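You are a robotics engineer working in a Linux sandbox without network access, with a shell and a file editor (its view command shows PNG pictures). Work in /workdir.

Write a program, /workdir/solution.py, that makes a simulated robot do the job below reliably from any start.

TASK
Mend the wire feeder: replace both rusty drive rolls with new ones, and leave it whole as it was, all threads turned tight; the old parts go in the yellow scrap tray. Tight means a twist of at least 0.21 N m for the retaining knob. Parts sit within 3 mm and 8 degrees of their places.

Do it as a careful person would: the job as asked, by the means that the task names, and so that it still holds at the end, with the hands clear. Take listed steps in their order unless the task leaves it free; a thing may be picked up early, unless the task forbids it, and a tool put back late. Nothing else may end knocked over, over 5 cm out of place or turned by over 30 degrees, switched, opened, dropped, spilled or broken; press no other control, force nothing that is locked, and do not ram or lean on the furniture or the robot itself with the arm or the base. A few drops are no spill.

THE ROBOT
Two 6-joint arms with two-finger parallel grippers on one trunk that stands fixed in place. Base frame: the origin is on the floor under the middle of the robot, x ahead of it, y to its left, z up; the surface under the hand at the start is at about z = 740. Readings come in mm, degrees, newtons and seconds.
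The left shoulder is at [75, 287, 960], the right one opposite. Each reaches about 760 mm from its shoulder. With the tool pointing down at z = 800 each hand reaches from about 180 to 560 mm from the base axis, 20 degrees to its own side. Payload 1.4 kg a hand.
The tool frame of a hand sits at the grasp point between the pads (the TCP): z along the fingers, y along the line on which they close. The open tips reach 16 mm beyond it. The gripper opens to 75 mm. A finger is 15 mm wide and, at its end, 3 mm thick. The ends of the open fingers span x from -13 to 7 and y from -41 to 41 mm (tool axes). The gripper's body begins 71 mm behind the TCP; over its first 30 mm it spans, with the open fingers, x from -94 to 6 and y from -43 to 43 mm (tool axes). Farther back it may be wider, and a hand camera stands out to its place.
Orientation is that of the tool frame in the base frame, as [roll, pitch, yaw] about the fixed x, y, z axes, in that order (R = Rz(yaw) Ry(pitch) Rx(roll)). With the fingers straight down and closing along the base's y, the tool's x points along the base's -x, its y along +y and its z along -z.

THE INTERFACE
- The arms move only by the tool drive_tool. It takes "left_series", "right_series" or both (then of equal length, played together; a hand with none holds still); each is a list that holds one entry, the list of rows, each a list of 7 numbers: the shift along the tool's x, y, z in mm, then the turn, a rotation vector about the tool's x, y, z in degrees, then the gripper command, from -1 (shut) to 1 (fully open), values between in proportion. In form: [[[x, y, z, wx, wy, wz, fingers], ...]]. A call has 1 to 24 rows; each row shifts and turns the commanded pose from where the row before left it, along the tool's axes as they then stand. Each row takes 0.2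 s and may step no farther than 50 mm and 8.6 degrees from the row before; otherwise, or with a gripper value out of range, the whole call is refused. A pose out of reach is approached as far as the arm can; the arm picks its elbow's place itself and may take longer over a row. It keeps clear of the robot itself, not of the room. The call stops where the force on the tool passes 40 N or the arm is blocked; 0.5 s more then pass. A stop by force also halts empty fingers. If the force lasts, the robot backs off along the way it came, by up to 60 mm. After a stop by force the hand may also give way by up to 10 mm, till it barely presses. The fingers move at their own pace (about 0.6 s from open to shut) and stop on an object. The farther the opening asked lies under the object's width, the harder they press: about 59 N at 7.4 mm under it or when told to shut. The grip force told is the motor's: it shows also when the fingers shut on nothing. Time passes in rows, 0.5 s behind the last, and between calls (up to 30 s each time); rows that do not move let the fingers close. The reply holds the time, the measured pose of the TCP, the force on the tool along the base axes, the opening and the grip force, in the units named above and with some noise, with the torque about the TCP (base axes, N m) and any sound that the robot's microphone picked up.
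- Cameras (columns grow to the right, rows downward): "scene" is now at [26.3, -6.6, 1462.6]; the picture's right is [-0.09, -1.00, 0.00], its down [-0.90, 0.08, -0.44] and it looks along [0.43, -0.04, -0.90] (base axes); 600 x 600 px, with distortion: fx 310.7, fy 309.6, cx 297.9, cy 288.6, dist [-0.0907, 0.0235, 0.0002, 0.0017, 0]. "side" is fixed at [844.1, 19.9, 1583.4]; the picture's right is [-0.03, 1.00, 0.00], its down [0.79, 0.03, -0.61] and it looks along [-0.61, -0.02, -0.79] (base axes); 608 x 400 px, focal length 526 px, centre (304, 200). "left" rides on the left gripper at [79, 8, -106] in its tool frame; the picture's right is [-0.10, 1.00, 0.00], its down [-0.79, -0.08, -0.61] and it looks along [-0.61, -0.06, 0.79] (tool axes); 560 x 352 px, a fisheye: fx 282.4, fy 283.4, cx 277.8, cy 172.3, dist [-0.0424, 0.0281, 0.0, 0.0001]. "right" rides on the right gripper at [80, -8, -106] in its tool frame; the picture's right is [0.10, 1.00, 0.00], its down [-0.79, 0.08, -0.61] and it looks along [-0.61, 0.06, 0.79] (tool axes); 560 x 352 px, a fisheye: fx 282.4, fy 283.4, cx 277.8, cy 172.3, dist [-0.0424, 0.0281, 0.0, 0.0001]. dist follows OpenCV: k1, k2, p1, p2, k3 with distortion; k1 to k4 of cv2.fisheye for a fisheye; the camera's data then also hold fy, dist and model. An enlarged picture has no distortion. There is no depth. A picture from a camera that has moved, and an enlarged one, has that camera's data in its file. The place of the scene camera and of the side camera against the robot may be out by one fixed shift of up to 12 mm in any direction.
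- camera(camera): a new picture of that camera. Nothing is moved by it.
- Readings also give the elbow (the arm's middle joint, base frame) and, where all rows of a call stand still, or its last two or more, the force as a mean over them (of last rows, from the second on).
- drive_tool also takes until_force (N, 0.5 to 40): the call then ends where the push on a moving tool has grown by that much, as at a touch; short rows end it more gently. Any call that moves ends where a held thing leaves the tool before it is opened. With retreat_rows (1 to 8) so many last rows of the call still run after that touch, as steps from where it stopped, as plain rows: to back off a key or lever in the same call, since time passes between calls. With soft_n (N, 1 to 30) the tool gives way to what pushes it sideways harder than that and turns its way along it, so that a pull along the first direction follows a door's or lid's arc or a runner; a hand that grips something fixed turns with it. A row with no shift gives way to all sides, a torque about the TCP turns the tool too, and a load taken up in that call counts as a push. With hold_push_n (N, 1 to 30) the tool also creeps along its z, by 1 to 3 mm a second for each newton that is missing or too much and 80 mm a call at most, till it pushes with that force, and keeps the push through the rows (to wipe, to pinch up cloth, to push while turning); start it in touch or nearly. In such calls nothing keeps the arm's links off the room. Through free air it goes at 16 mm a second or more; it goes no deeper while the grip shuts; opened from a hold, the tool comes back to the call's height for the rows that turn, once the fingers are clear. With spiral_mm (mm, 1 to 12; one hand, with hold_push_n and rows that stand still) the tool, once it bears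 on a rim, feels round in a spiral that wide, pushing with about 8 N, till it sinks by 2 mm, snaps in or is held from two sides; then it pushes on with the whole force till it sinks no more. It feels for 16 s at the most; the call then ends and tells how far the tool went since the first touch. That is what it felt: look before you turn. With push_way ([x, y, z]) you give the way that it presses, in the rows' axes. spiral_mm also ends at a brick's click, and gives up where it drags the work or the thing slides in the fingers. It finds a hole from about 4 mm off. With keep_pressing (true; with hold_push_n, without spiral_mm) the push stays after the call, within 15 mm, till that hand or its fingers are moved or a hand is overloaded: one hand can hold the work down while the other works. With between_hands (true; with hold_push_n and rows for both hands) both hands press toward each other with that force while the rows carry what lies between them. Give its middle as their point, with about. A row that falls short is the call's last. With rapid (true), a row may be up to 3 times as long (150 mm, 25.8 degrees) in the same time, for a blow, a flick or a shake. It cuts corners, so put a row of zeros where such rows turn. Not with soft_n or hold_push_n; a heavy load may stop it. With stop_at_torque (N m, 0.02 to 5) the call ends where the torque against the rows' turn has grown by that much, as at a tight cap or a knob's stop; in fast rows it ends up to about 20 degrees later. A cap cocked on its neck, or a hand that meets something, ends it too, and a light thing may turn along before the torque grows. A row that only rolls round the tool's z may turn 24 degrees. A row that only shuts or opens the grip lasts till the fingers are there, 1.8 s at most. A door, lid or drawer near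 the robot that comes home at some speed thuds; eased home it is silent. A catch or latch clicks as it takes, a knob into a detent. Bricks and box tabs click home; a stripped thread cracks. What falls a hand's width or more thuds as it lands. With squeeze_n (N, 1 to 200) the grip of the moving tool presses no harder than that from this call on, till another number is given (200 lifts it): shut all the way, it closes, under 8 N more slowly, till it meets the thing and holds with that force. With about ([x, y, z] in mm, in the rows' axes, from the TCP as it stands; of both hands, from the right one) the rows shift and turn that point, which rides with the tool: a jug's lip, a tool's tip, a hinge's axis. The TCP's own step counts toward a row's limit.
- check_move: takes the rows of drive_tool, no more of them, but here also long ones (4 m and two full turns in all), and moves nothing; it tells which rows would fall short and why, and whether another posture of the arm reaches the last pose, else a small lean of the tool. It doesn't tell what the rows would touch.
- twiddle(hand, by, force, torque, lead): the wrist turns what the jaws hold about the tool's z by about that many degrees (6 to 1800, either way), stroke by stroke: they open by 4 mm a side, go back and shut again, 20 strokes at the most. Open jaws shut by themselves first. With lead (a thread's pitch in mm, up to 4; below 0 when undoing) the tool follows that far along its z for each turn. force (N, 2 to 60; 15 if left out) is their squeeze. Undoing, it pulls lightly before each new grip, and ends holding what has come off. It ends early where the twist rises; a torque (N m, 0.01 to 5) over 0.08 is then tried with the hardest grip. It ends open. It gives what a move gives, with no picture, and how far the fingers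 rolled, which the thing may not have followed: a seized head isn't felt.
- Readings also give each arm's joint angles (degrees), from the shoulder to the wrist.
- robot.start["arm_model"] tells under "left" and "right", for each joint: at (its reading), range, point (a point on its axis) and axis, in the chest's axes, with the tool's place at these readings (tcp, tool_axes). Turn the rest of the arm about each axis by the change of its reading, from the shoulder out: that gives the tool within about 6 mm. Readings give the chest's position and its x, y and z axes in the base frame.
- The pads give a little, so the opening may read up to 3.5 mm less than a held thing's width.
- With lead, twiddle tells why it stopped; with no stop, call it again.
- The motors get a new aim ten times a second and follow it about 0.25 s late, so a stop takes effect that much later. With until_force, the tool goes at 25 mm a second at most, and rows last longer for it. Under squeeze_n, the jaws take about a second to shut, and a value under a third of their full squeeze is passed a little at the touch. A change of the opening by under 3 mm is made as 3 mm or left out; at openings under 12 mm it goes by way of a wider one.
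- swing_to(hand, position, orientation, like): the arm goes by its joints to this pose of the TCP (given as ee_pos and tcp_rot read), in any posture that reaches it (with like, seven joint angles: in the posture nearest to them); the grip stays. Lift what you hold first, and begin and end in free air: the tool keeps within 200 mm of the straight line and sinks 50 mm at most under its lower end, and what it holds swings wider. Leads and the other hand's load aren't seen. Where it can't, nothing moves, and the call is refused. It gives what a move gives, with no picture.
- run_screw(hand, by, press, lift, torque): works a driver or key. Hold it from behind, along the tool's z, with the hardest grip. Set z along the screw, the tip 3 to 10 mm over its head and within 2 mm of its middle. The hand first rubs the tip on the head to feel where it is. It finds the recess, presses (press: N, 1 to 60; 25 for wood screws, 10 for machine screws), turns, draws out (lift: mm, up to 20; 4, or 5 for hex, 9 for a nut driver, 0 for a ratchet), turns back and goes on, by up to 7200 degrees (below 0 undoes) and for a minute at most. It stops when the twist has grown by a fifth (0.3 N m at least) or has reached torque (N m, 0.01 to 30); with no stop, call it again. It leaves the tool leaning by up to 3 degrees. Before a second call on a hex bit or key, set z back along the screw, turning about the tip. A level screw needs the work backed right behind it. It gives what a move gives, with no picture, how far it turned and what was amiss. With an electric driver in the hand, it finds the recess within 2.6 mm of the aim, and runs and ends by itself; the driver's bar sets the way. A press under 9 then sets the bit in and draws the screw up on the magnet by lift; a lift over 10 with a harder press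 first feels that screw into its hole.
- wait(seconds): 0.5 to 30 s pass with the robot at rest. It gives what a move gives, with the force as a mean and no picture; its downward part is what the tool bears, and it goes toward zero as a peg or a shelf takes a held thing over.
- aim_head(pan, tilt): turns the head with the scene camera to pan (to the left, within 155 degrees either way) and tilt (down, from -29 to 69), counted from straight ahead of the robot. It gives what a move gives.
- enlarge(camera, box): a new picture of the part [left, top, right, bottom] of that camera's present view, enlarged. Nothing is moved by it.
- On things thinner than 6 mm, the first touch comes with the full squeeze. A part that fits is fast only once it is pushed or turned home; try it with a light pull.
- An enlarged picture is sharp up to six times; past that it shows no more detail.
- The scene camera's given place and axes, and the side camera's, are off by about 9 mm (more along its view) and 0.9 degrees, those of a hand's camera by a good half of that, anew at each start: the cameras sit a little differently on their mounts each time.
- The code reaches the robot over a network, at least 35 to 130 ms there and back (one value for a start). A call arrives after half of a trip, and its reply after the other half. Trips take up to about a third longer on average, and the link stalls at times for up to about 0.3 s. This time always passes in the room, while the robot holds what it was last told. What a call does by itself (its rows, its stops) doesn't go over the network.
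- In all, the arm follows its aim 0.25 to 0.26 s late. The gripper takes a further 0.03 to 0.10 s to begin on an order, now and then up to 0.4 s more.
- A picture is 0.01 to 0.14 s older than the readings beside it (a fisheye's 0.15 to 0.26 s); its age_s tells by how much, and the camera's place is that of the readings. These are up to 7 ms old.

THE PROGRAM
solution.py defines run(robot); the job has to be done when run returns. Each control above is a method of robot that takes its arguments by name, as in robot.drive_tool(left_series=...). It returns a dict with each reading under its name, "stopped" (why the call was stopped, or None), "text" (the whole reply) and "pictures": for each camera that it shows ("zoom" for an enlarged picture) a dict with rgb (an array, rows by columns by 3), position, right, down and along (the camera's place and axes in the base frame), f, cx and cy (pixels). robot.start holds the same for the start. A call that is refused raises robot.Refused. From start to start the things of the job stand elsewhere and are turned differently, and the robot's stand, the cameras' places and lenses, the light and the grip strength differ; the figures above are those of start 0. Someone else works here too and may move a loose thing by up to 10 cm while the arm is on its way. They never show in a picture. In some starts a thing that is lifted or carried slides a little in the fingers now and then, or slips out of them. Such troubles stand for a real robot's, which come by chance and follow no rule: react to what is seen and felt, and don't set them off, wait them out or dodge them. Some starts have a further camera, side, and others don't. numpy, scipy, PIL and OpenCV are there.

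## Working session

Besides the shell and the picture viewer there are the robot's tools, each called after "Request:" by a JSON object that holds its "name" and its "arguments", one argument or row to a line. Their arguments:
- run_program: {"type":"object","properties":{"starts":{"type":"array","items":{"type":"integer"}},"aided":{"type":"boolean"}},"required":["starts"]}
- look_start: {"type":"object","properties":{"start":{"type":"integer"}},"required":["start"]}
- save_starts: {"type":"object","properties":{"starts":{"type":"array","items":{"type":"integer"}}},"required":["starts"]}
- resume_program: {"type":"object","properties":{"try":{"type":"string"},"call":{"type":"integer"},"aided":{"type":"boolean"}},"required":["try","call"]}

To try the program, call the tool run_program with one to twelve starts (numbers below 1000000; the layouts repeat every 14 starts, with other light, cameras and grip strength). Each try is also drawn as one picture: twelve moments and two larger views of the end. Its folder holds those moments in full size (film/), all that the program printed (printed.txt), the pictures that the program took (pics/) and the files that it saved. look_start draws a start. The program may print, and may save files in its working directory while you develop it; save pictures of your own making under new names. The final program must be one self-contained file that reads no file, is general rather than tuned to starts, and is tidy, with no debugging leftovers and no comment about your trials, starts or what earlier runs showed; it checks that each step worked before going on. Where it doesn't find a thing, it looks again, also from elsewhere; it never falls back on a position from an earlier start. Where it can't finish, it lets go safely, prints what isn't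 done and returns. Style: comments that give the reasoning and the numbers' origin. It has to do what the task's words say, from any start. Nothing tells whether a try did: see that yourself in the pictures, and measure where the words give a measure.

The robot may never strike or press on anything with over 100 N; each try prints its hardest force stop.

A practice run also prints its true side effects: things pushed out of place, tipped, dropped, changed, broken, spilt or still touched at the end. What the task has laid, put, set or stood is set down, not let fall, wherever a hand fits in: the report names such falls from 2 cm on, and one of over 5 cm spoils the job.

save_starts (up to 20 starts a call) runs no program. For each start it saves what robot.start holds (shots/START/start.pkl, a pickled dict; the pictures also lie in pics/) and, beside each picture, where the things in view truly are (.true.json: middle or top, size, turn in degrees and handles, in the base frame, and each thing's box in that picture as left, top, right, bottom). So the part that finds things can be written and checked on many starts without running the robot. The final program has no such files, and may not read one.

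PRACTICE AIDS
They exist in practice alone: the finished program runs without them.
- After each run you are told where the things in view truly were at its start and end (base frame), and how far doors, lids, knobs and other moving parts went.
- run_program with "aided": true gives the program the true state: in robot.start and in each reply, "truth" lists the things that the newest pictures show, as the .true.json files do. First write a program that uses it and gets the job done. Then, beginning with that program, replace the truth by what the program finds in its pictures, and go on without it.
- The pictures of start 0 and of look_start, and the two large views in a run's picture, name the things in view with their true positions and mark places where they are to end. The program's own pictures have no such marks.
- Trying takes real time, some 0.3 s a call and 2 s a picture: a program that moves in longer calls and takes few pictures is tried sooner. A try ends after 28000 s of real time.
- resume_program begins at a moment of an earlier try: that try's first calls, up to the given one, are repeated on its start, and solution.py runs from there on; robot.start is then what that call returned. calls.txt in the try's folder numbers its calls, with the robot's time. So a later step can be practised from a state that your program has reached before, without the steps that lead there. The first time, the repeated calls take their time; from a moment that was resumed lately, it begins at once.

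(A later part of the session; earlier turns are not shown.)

Request:
{"name": "run_program", "arguments": {
  "starts": [212,213,214,215,216,217,218,219,220,221,222,223]
}}

```text
start 212: the program ran to its end; ended at 817 s after 559 calls; force stops 0; side effects: none; picture: runs/047_start212/film.png
truly, at the start (base frame, mm): drive roll middle [524.0, 145.0, 746.0], turned -157.0 degrees; drive roll middle [393.0, 276.0, 746.0], turned 56.0 degrees; retaining knob middle [495.0, 34.0, 835.0], turned -90.0 degrees; retaining knob middle [495.0, -34.0, 835.0], turned -90.0 degrees; rusty drive roll middle [495.0, 34.0, 817.0], turned -90.0 degrees; rusty drive roll middle [495.0, -34.0, 817.0], turned -90.0 degrees; feeder scrap top [446.0, -227.0, 744.0], turned -101.0 degrees; yellow scrap tray middle [446.0, -227.0, 755.0], turned -101.0 degrees
truly, at the end (base frame, mm): drive roll middle [495.0, -34.0, 817.0], turned -87.0 degrees; drive roll middle [495.0, 34.0, 817.0], turned 30.0 degrees; retaining knob middle [495.0, 34.0, 835.0], turned -89.0 degrees; retaining knob middle [495.0, -34.0, 835.0], turned -95.0 degrees; rusty drive roll middle [460.0, -198.0, 750.0], turned -72.0 degrees; rusty drive roll middle [445.0, -258.0, 750.0], turned -132.0 degrees; feeder scrap top [446.0, -227.0, 744.0], turned -101.0 degrees
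Both rolls are replaced, and the knobs are tightened with 0.38 and 0.59 N m.

start 213: the program ran to its end; ended at 669 s after 410 calls; force stops 0; side effects: none; picture: runs/047_start213/film.png
truly, at the start (base frame, mm): drive roll middle [454.0, 254.0, 746.0], turned -27.0 degrees; drive roll middle [343.0, 14.0, 746.0], turned 109.0 degrees; retaining knob middle [445.0, 84.0, 835.0], turned -90.0 degrees; retaining knob middle [445.0, 16.0, 835.0], turned -90.0 degrees; rusty drive roll middle [445.0, 84.0, 817.0], turned -90.0 degrees; rusty drive roll middle [445.0, 16.0, 817.0], turned -90.0 degrees; feeder scrap top [364.0, -262.0, 744.0], turned -72.0 degrees; yellow scrap tray middle [364.0, -262.0, 755.0], turned -72.0 degrees; wire feeder leaflet middle [675.0, 99.0, 873.0], turned -84.0 degrees
truly, at the end (base frame, mm): drive roll middle [445.0, 84.0, 817.0], turned -30.0 degrees; drive roll middle [445.0, 16.0, 817.0], turned 31.0 degrees; retaining knob middle [445.0, 84.0, 835.0], turned -92.0 degrees; retaining knob middle [445.0, 16.0, 835.0], turned -93.0 degrees; rusty drive roll middle [377.0, -290.0, 750.0], turned -162.0 degrees; rusty drive roll middle [360.0, -236.0, 750.0], turned -102.0 degrees; feeder scrap top [364.0, -262.0, 744.0], turned -72.0 degrees; yellow scrap tray middle [364.0, -262.0, 755.0], turned -72.0 degrees
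Both rolls are replaced, and the knobs are tightened with 0.41 and 0.49 N m.

start 214: the program ran to its end; ended at 621 s after 371 calls; force stops 0; side effects: none; picture: runs/047_start214/film.png
truly, at the start (base frame, mm): drive roll middle [525.0, 265.0, 746.0], turned 154.0 degrees; drive roll middle [550.0, 382.0, 746.0], turned -79.0 degrees; retaining knob middle [495.0, 134.0, 835.0], turned -90.0 degrees; retaining knob middle [495.0, 66.0, 835.0], turned -90.0 degrees; rusty drive roll middle [495.0, 134.0, 817.0], turned -90.0 degrees; rusty drive roll middle [495.0, 66.0, 817.0], turned -90.0 degrees; feeder scrap top [476.0, -163.0, 744.0], turned -102.0 degrees; yellow scrap tray middle [476.0, -163.0, 755.0], turned -102.0 degrees
truly, at the end (base frame, mm): drive roll middle [495.0, 66.0, 817.0], turned 90.0 degrees; drive roll middle [495.0, 134.0, 817.0], turned -90.0 degrees; retaining knob middle [495.0, 134.0, 835.0], turned -92.0 degrees; retaining knob middle [495.0, 66.0, 835.0], turned -99.0 degrees; rusty drive roll middle [472.0, -130.0, 750.0], turned -132.0 degrees; rusty drive roll middle [479.0, -192.0, 750.0], turned -132.0 degrees; feeder scrap top [477.0, -163.0, 744.0], turned -102.0 degrees
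Both rolls are replaced, and the knobs are tightened with 0.47 and 0.44 N m.

start 215: the program ran to its end; ended at 604 s after 376 calls; force stops 0; side effects: none; picture: runs/047_start215/film.png
truly, at the start (base frame, mm): drive roll middle [500.0, 369.0, 746.0], turned -92.0 degrees; drive roll middle [313.0, 266.0, 746.0], turned 85.0 degrees; retaining knob middle [395.0, 84.0, 835.0], turned -90.0 degrees; retaining knob middle [395.0, 16.0, 835.0], turned -90.0 degrees; rusty drive roll middle [395.0, 84.0, 817.0], turned -90.0 degrees; rusty drive roll middle [395.0, 16.0, 817.0], turned -90.0 degrees; feeder scrap top [329.0, -214.0, 744.0], turned -119.0 degrees; yellow scrap tray middle [329.0, -214.0, 755.0], turned -119.0 degrees; wire feeder leaflet middle [619.0, -22.0, 873.0], turned -102.0 degrees
truly, at the end (base frame, mm): drive roll middle [395.0, 84.0, 817.0], turned -150.0 degrees; drive roll middle [395.0, 16.0, 817.0], turned 30.0 degrees; retaining knob middle [395.0, 84.0, 835.0], turned -93.0 degrees; retaining knob middle [395.0, 16.0, 835.0], turned -87.0 degrees; rusty drive roll middle [345.0, -187.0, 750.0], turned -147.0 degrees; rusty drive roll middle [319.0, -241.0, 750.0], turned -147.0 degrees; feeder scrap top [329.0, -214.0, 744.0], turned -119.0 degrees; yellow scrap tray middle [329.0, -214.0, 755.0], turned -119.0 degrees
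Both rolls are replaced, and the knobs are tightened with 0.41 and 0.40 N m.

start 216: the program ran to its end; ended at 621 s after 375 calls; force stops 0; side effects: none; picture: runs/047_start216/film.png
truly, at the start (base frame, mm): drive roll middle [323.0, 57.0, 746.0], turned 125.0 degrees; drive roll middle [548.0, 437.0, 746.0], turned 79.0 degrees; retaining knob middle [445.0, 134.0, 835.0], turned -90.0 degrees; retaining knob middle [445.0, 66.0, 835.0], turned -90.0 degrees; rusty drive roll middle [445.0, 134.0, 817.0], turned -90.0 degrees; rusty drive roll middle [445.0, 66.0, 817.0], turned -90.0 degrees; feeder scrap top [397.0, -158.0, 744.0], turned -103.0 degrees; yellow scrap tray middle [397.0, -158.0, 755.0], turned -103.0 degrees; wire feeder leaflet middle [695.0, 190.0, 873.0], turned -89.0 degrees
truly, at the end (base frame, mm): drive roll middle [445.0, 66.0, 817.0], turned 90.0 degrees; drive roll middle [445.0, 134.0, 817.0], turned 30.0 degrees; retaining knob middle [445.0, 134.0, 835.0], turned -93.0 degrees; retaining knob middle [445.0, 66.0, 835.0], turned -93.0 degrees; rusty drive roll middle [408.0, -128.0, 750.0], turned -132.0 degrees; rusty drive roll middle [397.0, -187.0, 750.0], turned -132.0 degrees; feeder scrap top [397.0, -158.0, 744.0], turned -103.0 degrees
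Both rolls are replaced, and the knobs are tightened with 0.42 and 0.43 N m.

start 217: the program ran to its end; ended at 621 s after 384 calls; force stops 0; side effects: none; picture: runs/047_start217/film.png
truly, at the start (base frame, mm): drive roll middle [239.0, 115.0, 746.0], turned 164.0 degrees; drive roll middle [244.0, 234.0, 746.0], turned 37.0 degrees; retaining knob middle [345.0, -16.0, 835.0], turned -90.0 degrees; retaining knob middle [345.0, -84.0, 835.0], turned -90.0 degrees; rusty drive roll middle [345.0, -16.0, 817.0], turned -90.0 degrees; rusty drive roll middle [345.0, -84.0, 817.0], turned -90.0 degrees; feeder scrap top [292.0, -318.0, 744.0], turned -62.0 degrees; yellow scrap tray middle [292.0, -318.0, 755.0], turned -62.0 degrees; wire feeder leaflet middle [593.0, 13.0, 873.0], turned -77.0 degrees
truly, at the end (base frame, mm): drive roll middle [345.0, -84.0, 817.0], turned 150.0 degrees; drive roll middle [345.0, -16.0, 817.0], turned 90.0 degrees; retaining knob middle [345.0, -16.0, 835.0], turned -108.0 degrees; retaining knob middle [345.0, -84.0, 835.0], turned -91.0 degrees; rusty drive roll middle [310.0, -345.0, 750.0], turned -153.0 degrees; rusty drive roll middle [282.0, -294.0, 750.0], turned -153.0 degrees; feeder scrap top [293.0, -317.0, 744.0], turned -62.0 degrees; yellow scrap tray middle [293.0, -317.0, 755.0], turned -62.0 degrees
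Both rolls are replaced, and the knobs are tightened with 0.42 and 0.45 N m.

start 218: the program ran to its end; ended at 623 s after 371 calls; force stops 0; side effects: none; picture: runs/047_start218/film.png
truly, at the start (base frame, mm): drive roll middle [414.0, 156.0, 746.0], turned -131.0 degrees; drive roll middle [228.0, 92.0, 746.0], turned -58.0 degrees; retaining knob middle [345.0, 34.0, 835.0], turned -90.0 degrees; retaining knob middle [345.0, -34.0, 835.0], turned -90.0 degrees; rusty drive roll middle [345.0, 34.0, 817.0], turned -90.0 degrees; rusty drive roll middle [345.0, -34.0, 817.0], turned -90.0 degrees; feeder scrap top [327.0, -331.0, 744.0], turned -86.0 degrees; yellow scrap tray middle [327.0, -331.0, 755.0], turned -86.0 degrees; wire feeder leaflet middle [612.0, 74.0, 873.0], turned -83.0 degrees
truly, at the end (base frame, mm): drive roll middle [345.0, 34.0, 817.0], turned 90.0 degrees; drive roll middle [345.0, -34.0, 817.0], turned -90.0 degrees; retaining knob middle [345.0, 34.0, 835.0], turned -92.0 degrees; retaining knob middle [345.0, -34.0, 835.0], turned -93.0 degrees; rusty drive roll middle [335.0, -363.0, 750.0], turned -174.0 degrees; rusty drive roll middle [328.0, -304.0, 750.0], turned -114.0 degrees; feeder scrap top [327.0, -331.0, 744.0], turned -86.0 degrees; yellow scrap tray middle [327.0, -331.0, 755.0], turned -86.0 degrees
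Both rolls are replaced, and the knobs are tightened with 0.41 and 0.46 N m.

start 219: the program ran to its end; ended at 625 s after 386 calls; force stops 0; side effects: none; picture: runs/047_start219/film.png
truly, at the start (base frame, mm): drive roll middle [387.0, 270.0, 746.0], turned 171.0 degrees; drive roll middle [251.0, 384.0, 746.0], turned 38.0 degrees; retaining knob middle [345.0, 134.0, 835.0], turned -90.0 degrees; retaining knob middle [345.0, 66.0, 835.0], turned -90.0 degrees; rusty drive roll middle [345.0, 134.0, 817.0], turned -90.0 degrees; rusty drive roll middle [345.0, 66.0, 817.0], turned -90.0 degrees; feeder scrap top [246.0, -158.0, 744.0], turned -83.0 degrees; yellow scrap tray middle [246.0, -158.0, 755.0], turned -83.0 degrees; wire feeder leaflet middle [582.0, 7.0, 873.0], turned -105.0 degrees
truly, at the end (base frame, mm): drive roll middle [345.0, 66.0, 817.0], turned 30.0 degrees; drive roll middle [345.0, 134.0, 817.0], turned -30.0 degrees; retaining knob middle [345.0, 134.0, 835.0], turned -93.0 degrees; retaining knob middle [345.0, 66.0, 835.0], turned -145.0 degrees; rusty drive roll middle [246.0, -124.0, 750.0], turned -114.0 degrees; rusty drive roll middle [252.0, -190.0, 750.0], turned -54.0 degrees; feeder scrap top [246.0, -158.0, 744.0], turned -83.0 degrees; yellow scrap tray middle [246.0, -158.0, 755.0], turned -83.0 degrees
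Both rolls are replaced, and the knobs are tightened with 0.43 and 0.49 N m.

start 220: the program ran to its end; ended at 650 s after 396 calls; force stops 0; side effects: none; picture: runs/047_start220/film.png
truly, at the start (base frame, mm): drive roll middle [450.0, 338.0, 746.0], turned -140.0 degrees; drive roll middle [279.0, 345.0, 746.0], turned -131.0 degrees; retaining knob middle [395.0, 134.0, 835.0], turned -90.0 degrees; retaining knob middle [395.0, 66.0, 835.0], turned -90.0 degrees; rusty drive roll middle [395.0, 134.0, 817.0], turned -90.0 degrees; rusty drive roll middle [395.0, 66.0, 817.0], turned -90.0 degrees; feeder scrap top [338.0, -197.0, 744.0], turned -78.0 degrees; yellow scrap tray middle [338.0, -197.0, 755.0], turned -78.0 degrees; wire feeder leaflet middle [691.0, 195.0, 873.0], turned -94.0 degrees
truly, at the end (base frame, mm): drive roll middle [395.0, 134.0, 817.0], turned -150.0 degrees; drive roll middle [395.0, 66.0, 817.0], turned 150.0 degrees; retaining knob middle [395.0, 134.0, 835.0], turned -94.0 degrees; retaining knob middle [395.0, 66.0, 835.0], turned -92.0 degrees; rusty drive roll middle [346.0, -223.0, 750.0], turned -168.0 degrees; rusty drive roll middle [334.0, -166.0, 750.0], turned -108.0 degrees; feeder scrap top [338.0, -197.0, 744.0], turned -78.0 degrees; yellow scrap tray middle [338.0, -197.0, 755.0], turned -78.0 degrees
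Setback in fitting the left new roll: the new roll is not where it was.
Both rolls are replaced, and the knobs are tightened with 0.52 and 0.46 N m.

start 221: the program ran to its end; ended at 628 s after 382 calls; force stops 0; side effects: none; picture: runs/047_start221/film.png
truly, at the start (base frame, mm): drive roll middle [427.0, 115.0, 746.0], turned -130.0 degrees; drive roll middle [337.0, 167.0, 746.0], turned 124.0 degrees; retaining knob middle [445.0, -66.0, 835.0], turned -90.0 degrees; retaining knob middle [445.0, -134.0, 835.0], turned -90.0 degrees; rusty drive roll middle [445.0, -66.0, 817.0], turned -90.0 degrees; rusty drive roll middle [445.0, -134.0, 817.0], turned -90.0 degrees; feeder scrap top [426.0, -428.0, 744.0], turned -106.0 degrees; yellow scrap tray middle [426.0, -428.0, 755.0], turned -106.0 degrees
truly, at the end (base frame, mm): drive roll middle [445.0, -134.0, 817.0], turned -150.0 degrees; drive roll middle [445.0, -66.0, 817.0], turned 90.0 degrees; retaining knob middle [445.0, -66.0, 835.0], turned -99.0 degrees; retaining knob middle [445.0, -134.0, 835.0], turned -93.0 degrees; rusty drive roll middle [439.0, -400.0, 750.0], turned -78.0 degrees; rusty drive roll middle [421.0, -456.0, 750.0], turned -138.0 degrees; feeder scrap top [426.0, -428.0, 744.0], turned -106.0 degrees; yellow scrap tray middle [426.0, -428.0, 755.0], turned -106.0 degrees
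Both rolls are replaced, and the knobs are tightened with 0.56 and 0.41 N m.

start 222: the program ran to its end; ended at 663 s after 403 calls; force stops 0; side effects: none; picture: runs/047_start222/film.png
truly, at the start (base frame, mm): drive roll middle [363.0, 211.0, 746.0], turned 42.0 degrees; drive roll middle [492.0, 155.0, 746.0], turned -58.0 degrees; retaining knob middle [445.0, 34.0, 835.0], turned -90.0 degrees; retaining knob middle [445.0, -34.0, 835.0], turned -90.0 degrees; rusty drive roll middle [445.0, 34.0, 817.0], turned -90.0 degrees; rusty drive roll middle [445.0, -34.0, 817.0], turned -90.0 degrees; feeder scrap top [424.0, -306.0, 744.0], turned -65.0 degrees; yellow scrap tray middle [424.0, -306.0, 755.0], turned -65.0 degrees
truly, at the end (base frame, mm): drive roll middle [445.0, 34.0, 817.0], turned 30.0 degrees; drive roll middle [445.0, -34.0, 817.0], turned -150.0 degrees; retaining knob middle [445.0, 34.0, 835.0], turned 87.0 degrees; retaining knob middle [445.0, -34.0, 835.0], turned -95.0 degrees; rusty drive roll middle [439.0, -332.0, 750.0], turned -96.0 degrees; rusty drive roll middle [412.0, -280.0, 750.0], turned -96.0 degrees; feeder scrap top [424.0, -306.0, 744.0], turned -65.0 degrees; yellow scrap tray middle [424.0, -306.0, 755.0], turned -65.0 degrees
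Both rolls are replaced, and the knobs are tightened with 0.51 and 0.39 N m.

start 223: the program ran to its end; ended at 644 s after 395 calls; force stops 0; side effects: none; picture: runs/047_start223/film.png
truly, at the start (base frame, mm): drive roll middle [474.0, 139.0, 746.0], turned -17.0 degrees; drive roll middle [320.0, 47.0, 746.0], turned -105.0 degrees; retaining knob middle [445.0, -66.0, 835.0], turned -90.0 degrees; retaining knob middle [445.0, -134.0, 835.0], turned -90.0 degrees; rusty drive roll middle [445.0, -66.0, 817.0], turned -90.0 degrees; rusty drive roll middle [445.0, -134.0, 817.0], turned -90.0 degrees; feeder scrap top [434.0, -425.0, 744.0], turned -58.0 degrees; yellow scrap tray middle [434.0, -425.0, 755.0], turned -58.0 degrees; wire feeder leaflet middle [705.0, -98.0, 873.0], turned -96.0 degrees
truly, at the end (base frame, mm): drive roll middle [445.0, -66.0, 817.0], turned -30.0 degrees; drive roll middle [445.0, -134.0, 817.0], turned -150.0 degrees; retaining knob middle [445.0, -66.0, 835.0], turned -92.0 degrees; retaining knob middle [445.0, -134.0, 835.0], turned -93.0 degrees; rusty drive roll middle [456.0, -449.0, 750.0], turned -87.0 degrees; rusty drive roll middle [422.0, -399.0, 750.0], turned -147.0 degrees; feeder scrap top [434.0, -425.0, 744.0], turned -58.0 degrees; yellow scrap tray middle [434.0, -425.0, 755.0], turned -58.0 degrees
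Both rolls are replaced, and the knobs are tightened with 0.38 and 0.48 N m.
```

View /workdir/runs/047_start220/film.png

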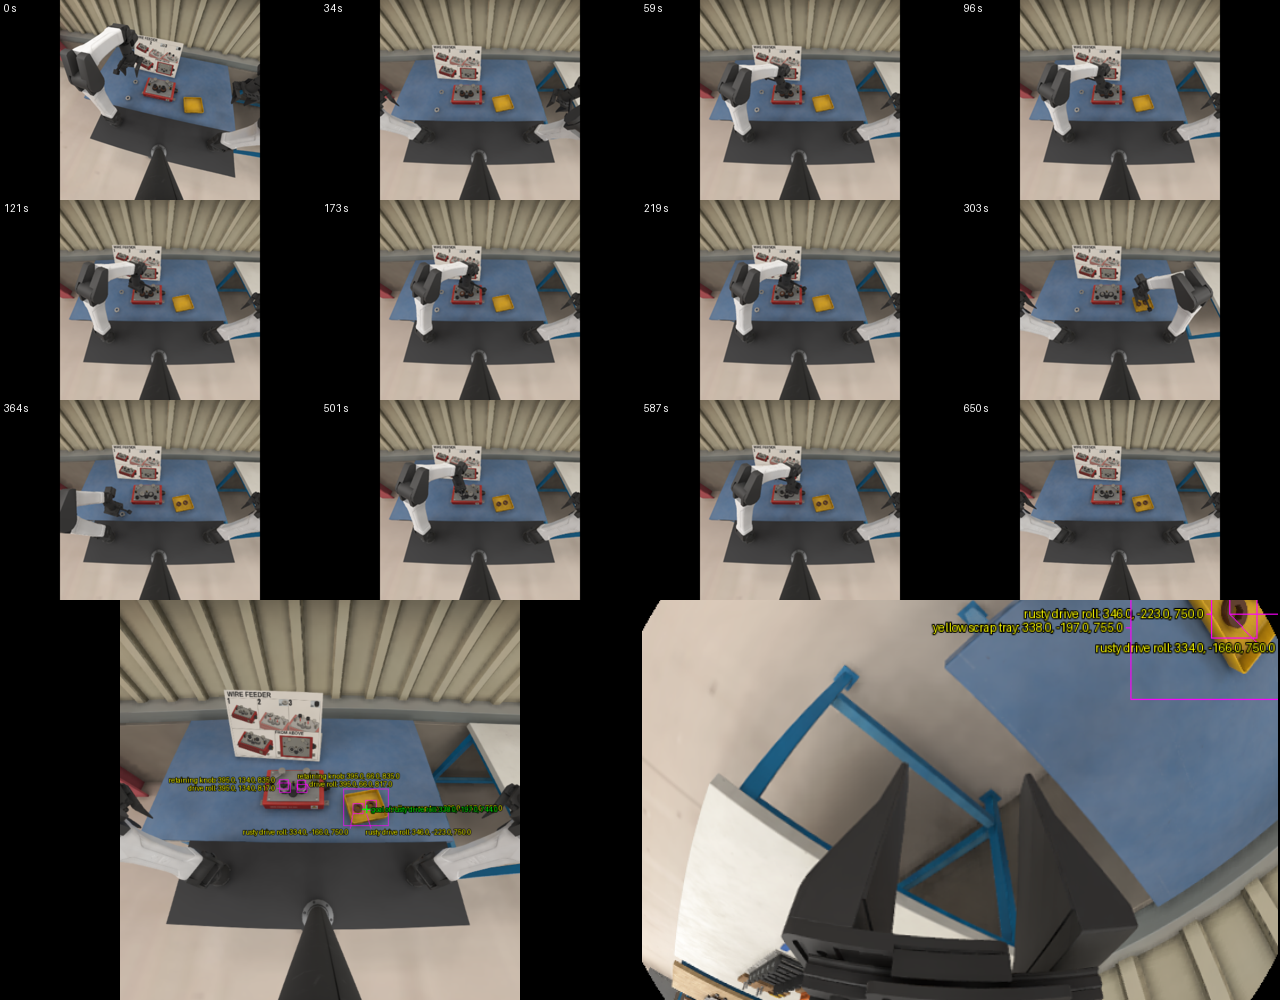

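```bash
cd /workdir; ls runs/047_start220 runs/047_start220/film; grep -il "crack\|thud" runs/047*/calls.txt runs/047*/printed.txt; head -c 600 runs/047_start220/calls.txt
```

```text
runs/047_start220:
calls.txt
film
film.png
pics
printed.txt
solution.py

runs/047_start220/film:
00_0s.png
01_34s.png
02_59s.png
03_96s.png
04_121s.png
05_173s.png
06_219s.png
07_303s.png
08_364s.png
09_501s.png
10_587s.png
11_650s.png
1 3.9 s drive_tool
2 6.9 s drive_tool
3 8.2 s aim_head
4 8.3 s camera
5 9.2 s enlarge
6 9.6 s enlarge
7 9.8 s camera
8 11.1 s enlarge
9 11.7 s enlarge
10 15.7 s drive_tool
11 16.9 s drive_tool
12 17.0 s enlarge
13 18.5 s drive_tool
14 18.6 s enlarge
15 23.1 s drive_tool
16 23.2 s enlarge
17 27.2 s drive_tool
18 27.3 s enlarge
19 33.6 s drive_tool
20 35.6 s drive_tool
21 39.1 s drive_tool
22 40.3 s drive_tool
23 40.4 s enlarge
24 41.9 s drive_tool
25 42.0 s enlarge
26 45.7 s drive_tool
27 45.9 s enlarge
28 49.5 s drive_tool
29 49.6 s enlarge
30 53.2 s drive_tool
31 53.3 s enlarge
32 53.5 s enla
```

Request:
{"name": "run_program", "arguments": {
  "starts": [224,225,226,227,228,229,230,231,232,233,234,235]
}}

```text
start 224: the program ran to its end; ended at 616 s after 381 calls; force stops 0; side effects: none; picture: runs/048_start224/film.png
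truly, at the start (base frame, mm): drive roll middle [317.0, 221.0, 746.0], turned 124.0 degrees; drive roll middle [286.0, -4.0, 746.0], turned -72.0 degrees; retaining knob middle [395.0, 34.0, 835.0], turned -90.0 degrees; retaining knob middle [395.0, -34.0, 835.0], turned -90.0 degrees; rusty drive roll middle [395.0, 34.0, 817.0], turned -90.0 degrees; rusty drive roll middle [395.0, -34.0, 817.0], turned -90.0 degrees; feeder scrap top [374.0, -261.0, 744.0], turned -51.0 degrees; yellow scrap tray middle [374.0, -261.0, 755.0], turned -51.0 degrees; wire feeder leaflet middle [640.0, 100.0, 873.0], turned -90.0 degrees
truly, at the end (base frame, mm): drive roll middle [395.0, 34.0, 817.0], turned 90.0 degrees; drive roll middle [395.0, -34.0, 817.0], turned -150.0 degrees; retaining knob middle [395.0, 34.0, 835.0], turned -94.0 degrees; retaining knob middle [395.0, -34.0, 835.0], turned -93.0 degrees; rusty drive roll middle [389.0, -287.0, 750.0], turned -82.0 degrees; rusty drive roll middle [353.0, -242.0, 750.0], turned -141.0 degrees; feeder scrap top [374.0, -262.0, 744.0], turned -51.0 degrees; yellow scrap tray middle [374.0, -262.0, 755.0], turned -51.0 degrees
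Both rolls are replaced, and the knobs are tightened with 0.46 and 0.53 N m.

start 225: the program ran to its end; ended at 608 s after 384 calls; force stops 0; side effects: none; picture: runs/048_start225/film.png
truly, at the start (base frame, mm): drive roll middle [338.0, 324.0, 746.0], turned 126.0 degrees; drive roll middle [504.0, 192.0, 746.0], turned -140.0 degrees; retaining knob middle [445.0, 34.0, 835.0], turned -90.0 degrees; retaining knob middle [445.0, -34.0, 835.0], turned -90.0 degrees; rusty drive roll middle [445.0, 34.0, 817.0], turned -90.0 degrees; rusty drive roll middle [445.0, -34.0, 817.0], turned -90.0 degrees; feeder scrap top [510.0, -286.0, 744.0], turned -85.0 degrees; yellow scrap tray middle [510.0, -286.0, 755.0], turned -85.0 degrees
truly, at the end (base frame, mm): drive roll middle [445.0, 34.0, 817.0], turned 90.0 degrees; drive roll middle [445.0, -34.0, 817.0], turned 150.0 degrees; retaining knob middle [445.0, 34.0, 835.0], turned -94.0 degrees; retaining knob middle [445.0, -34.0, 835.0], turned -92.0 degrees; rusty drive roll middle [510.0, -316.0, 750.0], turned -177.0 degrees; rusty drive roll middle [508.0, -255.0, 750.0], turned -117.0 degrees; feeder scrap top [510.0, -286.0, 744.0], turned -85.0 degrees
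Both rolls are replaced, and the knobs are tightened with 0.46 and 0.48 N m.

start 226: the program ran to its end; ended at 763 s after 505 calls; force stops 0; side effects: none; picture: runs/048_start226/film.png
truly, at the start (base frame, mm): drive roll middle [524.0, 145.0, 746.0], turned -157.0 degrees; drive roll middle [393.0, 276.0, 746.0], turned 56.0 degrees; retaining knob middle [495.0, 34.0, 835.0], turned -90.0 degrees; retaining knob middle [495.0, -34.0, 835.0], turned -90.0 degrees; rusty drive roll middle [495.0, 34.0, 817.0], turned -90.0 degrees; rusty drive roll middle [495.0, -34.0, 817.0], turned -90.0 degrees; feeder scrap top [446.0, -227.0, 744.0], turned -101.0 degrees; yellow scrap tray middle [446.0, -227.0, 755.0], turned -101.0 degrees
truly, at the end (base frame, mm): drive roll middle [495.0, -34.0, 817.0], turned -87.0 degrees; drive roll middle [495.0, 34.0, 817.0], turned 33.0 degrees; retaining knob middle [495.0, 34.0, 835.0], turned -117.0 degrees; retaining knob middle [495.0, -34.0, 835.0], turned -94.0 degrees; rusty drive roll middle [461.0, -201.0, 750.0], turned -72.0 degrees; rusty drive roll middle [446.0, -258.0, 750.0], turned -132.0 degrees; feeder scrap top [447.0, -229.0, 744.0], turned -101.0 degrees
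Both rolls are replaced, and the knobs are tightened with 0.39 and 0.59 N m.

start 227: the program ran to its end; ended at 693 s after 414 calls; force stops 0; side effects: none; picture: runs/048_start227/film.png
truly, at the start (base frame, mm): drive roll middle [454.0, 254.0, 746.0], turned -27.0 degrees; drive roll middle [343.0, 14.0, 746.0], turned 109.0 degrees; retaining knob middle [445.0, 84.0, 835.0], turned -90.0 degrees; retaining knob middle [445.0, 16.0, 835.0], turned -90.0 degrees; rusty drive roll middle [445.0, 84.0, 817.0], turned -90.0 degrees; rusty drive roll middle [445.0, 16.0, 817.0], turned -90.0 degrees; feeder scrap top [364.0, -262.0, 744.0], turned -72.0 degrees; yellow scrap tray middle [364.0, -262.0, 755.0], turned -72.0 degrees; wire feeder leaflet middle [675.0, 99.0, 873.0], turned -84.0 degrees
truly, at the end (base frame, mm): drive roll middle [445.0, 84.0, 817.0], turned 30.0 degrees; drive roll middle [445.0, 16.0, 817.0], turned -30.0 degrees; retaining knob middle [445.0, 84.0, 835.0], turned 89.0 degrees; retaining knob middle [445.0, 16.0, 835.0], turned -112.0 degrees; rusty drive roll middle [377.0, -290.0, 750.0], turned -162.0 degrees; rusty drive roll middle [360.0, -234.0, 750.0], turned -102.0 degrees; feeder scrap top [364.0, -262.0, 744.0], turned -72.0 degrees; yellow scrap tray middle [364.0, -262.0, 755.0], turned -72.0 degrees
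Setback in fitting the left new roll: the new roll is not where it was.
Both rolls are replaced, and the knobs are tightened with 0.48 and 0.61 N m.

start 228: the program ran to its end; ended at 660 s after 412 calls; force stops 0; side effects: none; picture: runs/048_start228/film.png
truly, at the start (base frame, mm): drive roll middle [525.0, 265.0, 746.0], turned 154.0 degrees; drive roll middle [550.0, 382.0, 746.0], turned -79.0 degrees; retaining knob middle [495.0, 134.0, 835.0], turned -90.0 degrees; retaining knob middle [495.0, 66.0, 835.0], turned -90.0 degrees; rusty drive roll middle [495.0, 134.0, 817.0], turned -90.0 degrees; rusty drive roll middle [495.0, 66.0, 817.0], turned -90.0 degrees; feeder scrap top [476.0, -163.0, 744.0], turned -102.0 degrees; yellow scrap tray middle [476.0, -163.0, 755.0], turned -102.0 degrees
truly, at the end (base frame, mm): drive roll middle [495.0, 66.0, 817.0], turned 30.0 degrees; drive roll middle [495.0, 134.0, 817.0], turned -90.0 degrees; retaining knob middle [495.0, 134.0, 835.0], turned -93.0 degrees; retaining knob middle [495.0, 66.0, 835.0], turned -66.0 degrees; rusty drive roll middle [472.0, -126.0, 750.0], turned -132.0 degrees; rusty drive roll middle [475.0, -192.0, 750.0], turned -132.0 degrees; feeder scrap top [476.0, -163.0, 744.0], turned -102.0 degrees
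Both rolls are replaced, and the knobs are tightened with 0.38 and 0.70 N m.

start 229: the program ran to its end; ended at 602 s after 377 calls; force stops 0; side effects: none; picture: runs/048_start229/film.png
truly, at the start (base frame, mm): drive roll middle [500.0, 369.0, 746.0], turned -92.0 degrees; drive roll middle [313.0, 266.0, 746.0], turned 85.0 degrees; retaining knob middle [395.0, 84.0, 835.0], turned -90.0 degrees; retaining knob middle [395.0, 16.0, 835.0], turned -90.0 degrees; rusty drive roll middle [395.0, 84.0, 817.0], turned -90.0 degrees; rusty drive roll middle [395.0, 16.0, 817.0], turned -90.0 degrees; feeder scrap top [329.0, -214.0, 744.0], turned -119.0 degrees; yellow scrap tray middle [329.0, -214.0, 755.0], turned -119.0 degrees; wire feeder leaflet middle [619.0, -22.0, 873.0], turned -102.0 degrees
truly, at the end (base frame, mm): drive roll middle [395.0, 84.0, 817.0], turned -150.0 degrees; drive roll middle [395.0, 16.0, 817.0], turned 30.0 degrees; retaining knob middle [395.0, 84.0, 835.0], turned -91.0 degrees; retaining knob middle [395.0, 16.0, 835.0], turned -94.0 degrees; rusty drive roll middle [346.0, -188.0, 750.0], turned -150.0 degrees; rusty drive roll middle [317.0, -240.0, 750.0], turned -150.0 degrees; feeder scrap top [329.0, -214.0, 744.0], turned -119.0 degrees; yellow scrap tray middle [329.0, -214.0, 755.0], turned -119.0 degrees
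Both rolls are replaced, and the knobs are tightened with 0.46 and 0.52 N m.

start 230: the program ran to its end; ended at 594 s after 369 calls; force stops 0; side effects: none; picture: runs/048_start230/film.png
truly, at the start (base frame, mm): drive roll middle [323.0, 57.0, 746.0], turned 125.0 degrees; drive roll middle [548.0, 437.0, 746.0], turned 79.0 degrees; retaining knob middle [445.0, 134.0, 835.0], turned -90.0 degrees; retaining knob middle [445.0, 66.0, 835.0], turned -90.0 degrees; rusty drive roll middle [445.0, 134.0, 817.0], turned -90.0 degrees; rusty drive roll middle [445.0, 66.0, 817.0], turned -90.0 degrees; feeder scrap top [397.0, -158.0, 744.0], turned -103.0 degrees; yellow scrap tray middle [397.0, -158.0, 755.0], turned -103.0 degrees; wire feeder leaflet middle [695.0, 190.0, 873.0], turned -89.0 degrees
truly, at the end (base frame, mm): drive roll middle [445.0, 66.0, 817.0], turned 90.0 degrees; drive roll middle [445.0, 134.0, 817.0], turned 30.0 degrees; retaining knob middle [445.0, 134.0, 835.0], turned -93.0 degrees; retaining knob middle [445.0, 66.0, 835.0], turned -95.0 degrees; rusty drive roll middle [407.0, -126.0, 750.0], turned -132.0 degrees; rusty drive roll middle [394.0, -187.0, 750.0], turned -132.0 degrees; feeder scrap top [397.0, -158.0, 744.0], turned -103.0 degrees
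Both rolls are replaced, and the knobs are tightened with 0.52 and 0.58 N m.

start 231: the program ran to its end; ended at 754 s after 447 calls; force stops 0; side effects: none; picture: runs/048_start231/film.png
truly, at the start (base frame, mm): drive roll middle [239.0, 115.0, 746.0], turned 164.0 degrees; drive roll middle [244.0, 234.0, 746.0], turned 37.0 degrees; retaining knob middle [345.0, -16.0, 835.0], turned -90.0 degrees; retaining knob middle [345.0, -84.0, 835.0], turned -90.0 degrees; rusty drive roll middle [345.0, -16.0, 817.0], turned -90.0 degrees; rusty drive roll middle [345.0, -84.0, 817.0], turned -90.0 degrees; feeder scrap top [292.0, -318.0, 744.0], turned -62.0 degrees; yellow scrap tray middle [292.0, -318.0, 755.0], turned -62.0 degrees; wire feeder leaflet middle [593.0, 13.0, 873.0], turned -77.0 degrees
truly, at the end (base frame, mm): drive roll middle [345.0, -84.0, 817.0], turned 150.0 degrees; drive roll middle [345.0, -16.0, 817.0], turned 90.0 degrees; retaining knob middle [345.0, -16.0, 835.0], turned -93.0 degrees; retaining knob middle [345.0, -84.0, 835.0], turned -87.0 degrees; rusty drive roll middle [301.0, 147.0, 746.0], turned -103.0 degrees; rusty drive roll middle [308.0, -344.0, 750.0], turned -153.0 degrees; feeder scrap top [292.0, -318.0, 744.0], turned -62.0 degrees; yellow scrap tray middle [292.0, -318.0, 755.0], turned -62.0 degrees
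Setback in scrapping the left rusty roll: the tray is not where it was.
Setback in scrapping a loose rusty roll: the tray is not where it was.
Setback in scrapping a loose rusty roll: the tray is not where it was.
Setback in scrapping a loose rusty roll: the tray is not where it was.
Setback in scrapping a loose rusty roll: the tray is not where it was.
Setback in scrapping a loose rusty roll: the tray is not where it was.
Setback in scrapping a loose rusty roll: the tray is not where it was.
Not done: scrapping a loose rusty roll.

start 232: the program ran to its end; ended at 660 s after 410 calls; force stops 0; side effects: none; picture: runs/048_start232/film.png
truly, at the start (base frame, mm): drive roll middle [414.0, 156.0, 746.0], turned -131.0 degrees; drive roll middle [228.0, 92.0, 746.0], turned -58.0 degrees; retaining knob middle [345.0, 34.0, 835.0], turned -90.0 degrees; retaining knob middle [345.0, -34.0, 835.0], turned -90.0 degrees; rusty drive roll middle [345.0, 34.0, 817.0], turned -90.0 degrees; rusty drive roll middle [345.0, -34.0, 817.0], turned -90.0 degrees; feeder scrap top [327.0, -331.0, 744.0], turned -86.0 degrees; yellow scrap tray middle [327.0, -331.0, 755.0], turned -86.0 degrees; wire feeder leaflet middle [612.0, 74.0, 873.0], turned -83.0 degrees
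truly, at the end (base frame, mm): drive roll middle [345.0, 34.0, 817.0], turned 90.0 degrees; drive roll middle [345.0, -34.0, 817.0], turned 27.0 degrees; retaining knob middle [345.0, 34.0, 835.0], turned -91.0 degrees; retaining knob middle [345.0, -34.0, 835.0], turned -112.0 degrees; rusty drive roll middle [336.0, -361.0, 750.0], turned -174.0 degrees; rusty drive roll middle [327.0, -302.0, 750.0], turned -114.0 degrees; feeder scrap top [327.0, -332.0, 744.0], turned -86.0 degrees; yellow scrap tray middle [327.0, -332.0, 755.0], turned -86.0 degrees
Setback in fitting the left new roll: the new roll is not where it was.
Both rolls are replaced, and the knobs are tightened with 0.39 and 0.53 N m.

start 233: the program ran to its end; ended at 609 s after 367 calls; force stops 0; side effects: none; picture: runs/048_start233/film.png
truly, at the start (base frame, mm): drive roll middle [387.0, 270.0, 746.0], turned 171.0 degrees; drive roll middle [251.0, 384.0, 746.0], turned 38.0 degrees; retaining knob middle [345.0, 134.0, 835.0], turned -90.0 degrees; retaining knob middle [345.0, 66.0, 835.0], turned -90.0 degrees; rusty drive roll middle [345.0, 134.0, 817.0], turned -90.0 degrees; rusty drive roll middle [345.0, 66.0, 817.0], turned -90.0 degrees; feeder scrap top [246.0, -158.0, 744.0], turned -83.0 degrees; yellow scrap tray middle [246.0, -158.0, 755.0], turned -83.0 degrees; wire feeder leaflet middle [582.0, 7.0, 873.0], turned -105.0 degrees
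truly, at the end (base frame, mm): drive roll middle [345.0, 66.0, 817.0], turned 150.0 degrees; drive roll middle [345.0, 134.0, 817.0], turned -90.0 degrees; retaining knob middle [345.0, 134.0, 835.0], turned -96.0 degrees; retaining knob middle [345.0, 66.0, 835.0], turned -94.0 degrees; rusty drive roll middle [245.0, -126.0, 750.0], turned -114.0 degrees; rusty drive roll middle [254.0, -190.0, 750.0], turned -54.0 degrees; feeder scrap top [246.0, -158.0, 744.0], turned -83.0 degrees; yellow scrap tray middle [246.0, -158.0, 755.0], turned -83.0 degrees
Both rolls are replaced, and the knobs are tightened with 0.49 and 0.40 N m.

start 234: the program ran to its end; ended at 627 s after 396 calls; force stops 0; side effects: none; picture: runs/048_start234/film.png
truly, at the start (base frame, mm): drive roll middle [450.0, 338.0, 746.0], turned -140.0 degrees; drive roll middle [279.0, 345.0, 746.0], turned -131.0 degrees; retaining knob middle [395.0, 134.0, 835.0], turned -90.0 degrees; retaining knob middle [395.0, 66.0, 835.0], turned -90.0 degrees; rusty drive roll middle [395.0, 134.0, 817.0], turned -90.0 degrees; rusty drive roll middle [395.0, 66.0, 817.0], turned -90.0 degrees; feeder scrap top [338.0, -197.0, 744.0], turned -78.0 degrees; yellow scrap tray middle [338.0, -197.0, 755.0], turned -78.0 degrees; wire feeder leaflet middle [691.0, 195.0, 873.0], turned -94.0 degrees
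truly, at the end (base frame, mm): drive roll middle [395.0, 66.0, 817.0], turned -150.0 degrees; drive roll middle [395.0, 134.0, 817.0], turned 150.0 degrees; retaining knob middle [395.0, 134.0, 835.0], turned -95.0 degrees; retaining knob middle [395.0, 66.0, 835.0], turned -93.0 degrees; rusty drive roll middle [346.0, -223.0, 750.0], turned -168.0 degrees; rusty drive roll middle [335.0, -167.0, 750.0], turned -108.0 degrees; feeder scrap top [338.0, -197.0, 744.0], turned -78.0 degrees; yellow scrap tray middle [338.0, -197.0, 755.0], turned -78.0 degrees
Both rolls are replaced, and the knobs are tightened with 0.50 and 0.48 N m.

start 235: the program ran to its end; ended at 653 s after 394 calls; force stops 0; side effects: none; picture: runs/048_start235/film.png
truly, at the start (base frame, mm): drive roll middle [427.0, 115.0, 746.0], turned -130.0 degrees; drive roll middle [337.0, 167.0, 746.0], turned 124.0 degrees; retaining knob middle [445.0, -66.0, 835.0], turned -90.0 degrees; retaining knob middle [445.0, -134.0, 835.0], turned -90.0 degrees; rusty drive roll middle [445.0, -66.0, 817.0], turned -90.0 degrees; rusty drive roll middle [445.0, -134.0, 817.0], turned -90.0 degrees; feeder scrap top [426.0, -428.0, 744.0], turned -106.0 degrees; yellow scrap tray middle [426.0, -428.0, 755.0], turned -106.0 degrees
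truly, at the end (base frame, mm): drive roll middle [445.0, -134.0, 817.0], turned -150.0 degrees; drive roll middle [445.0, -66.0, 817.0], turned 90.0 degrees; retaining knob middle [445.0, -66.0, 835.0], turned -93.0 degrees; retaining knob middle [445.0, -134.0, 835.0], turned -93.0 degrees; rusty drive roll middle [438.0, -401.0, 750.0], turned -78.0 degrees; rusty drive roll middle [420.0, -457.0, 750.0], turned -138.0 degrees; feeder scrap top [426.0, -428.0, 744.0], turned -106.0 degrees; yellow scrap tray middle [426.0, -428.0, 755.0], turned -106.0 degrees
Both rolls are replaced, and the knobs are tightened with 0.38 and 0.40 N m.
```

```bash
cd /workdir && ls runs/048_start231/pics | grep -v zoom | grep png | tr '\n' ' '; python3 - <<'EOF'
import cv2,glob,numpy as np
fs=[f for f in sorted(glob.glob('/workdir/runs/048_start231/pics/*.png')) if ('right' in f or 'left' in f) and '000_' not in f]
ims=[]
for f in fs[:9]:
    im=cv2.imread(f); cv2.putText(im,f[-14:],(5,25),0,.8,(0,0,255),2); ims.append(im)
while len(ims)%3: ims.append(ims[0]*0)
cv2.imwrite('/tmp/a.png',np.vstack([np.hstack(ims[i:i+3]) for i in range(0,len(ims),3)]))
EOF
```

```text
000_left.png 000_right.png 000_scene.png 000_side.png 005_scene.png 008_scene.png 158_right.png 160_scene.png 165_right.png 168_scene.png 173_right.png 175_scene.png 180_right.png 182_scene.png 187_right.png 189_scene.png 194_right.png 196_scene.png 201_right.png 203_scene.png 217_scene.png 235_right.png 483_scene.png 486_scene.png 489_scene.png 
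```

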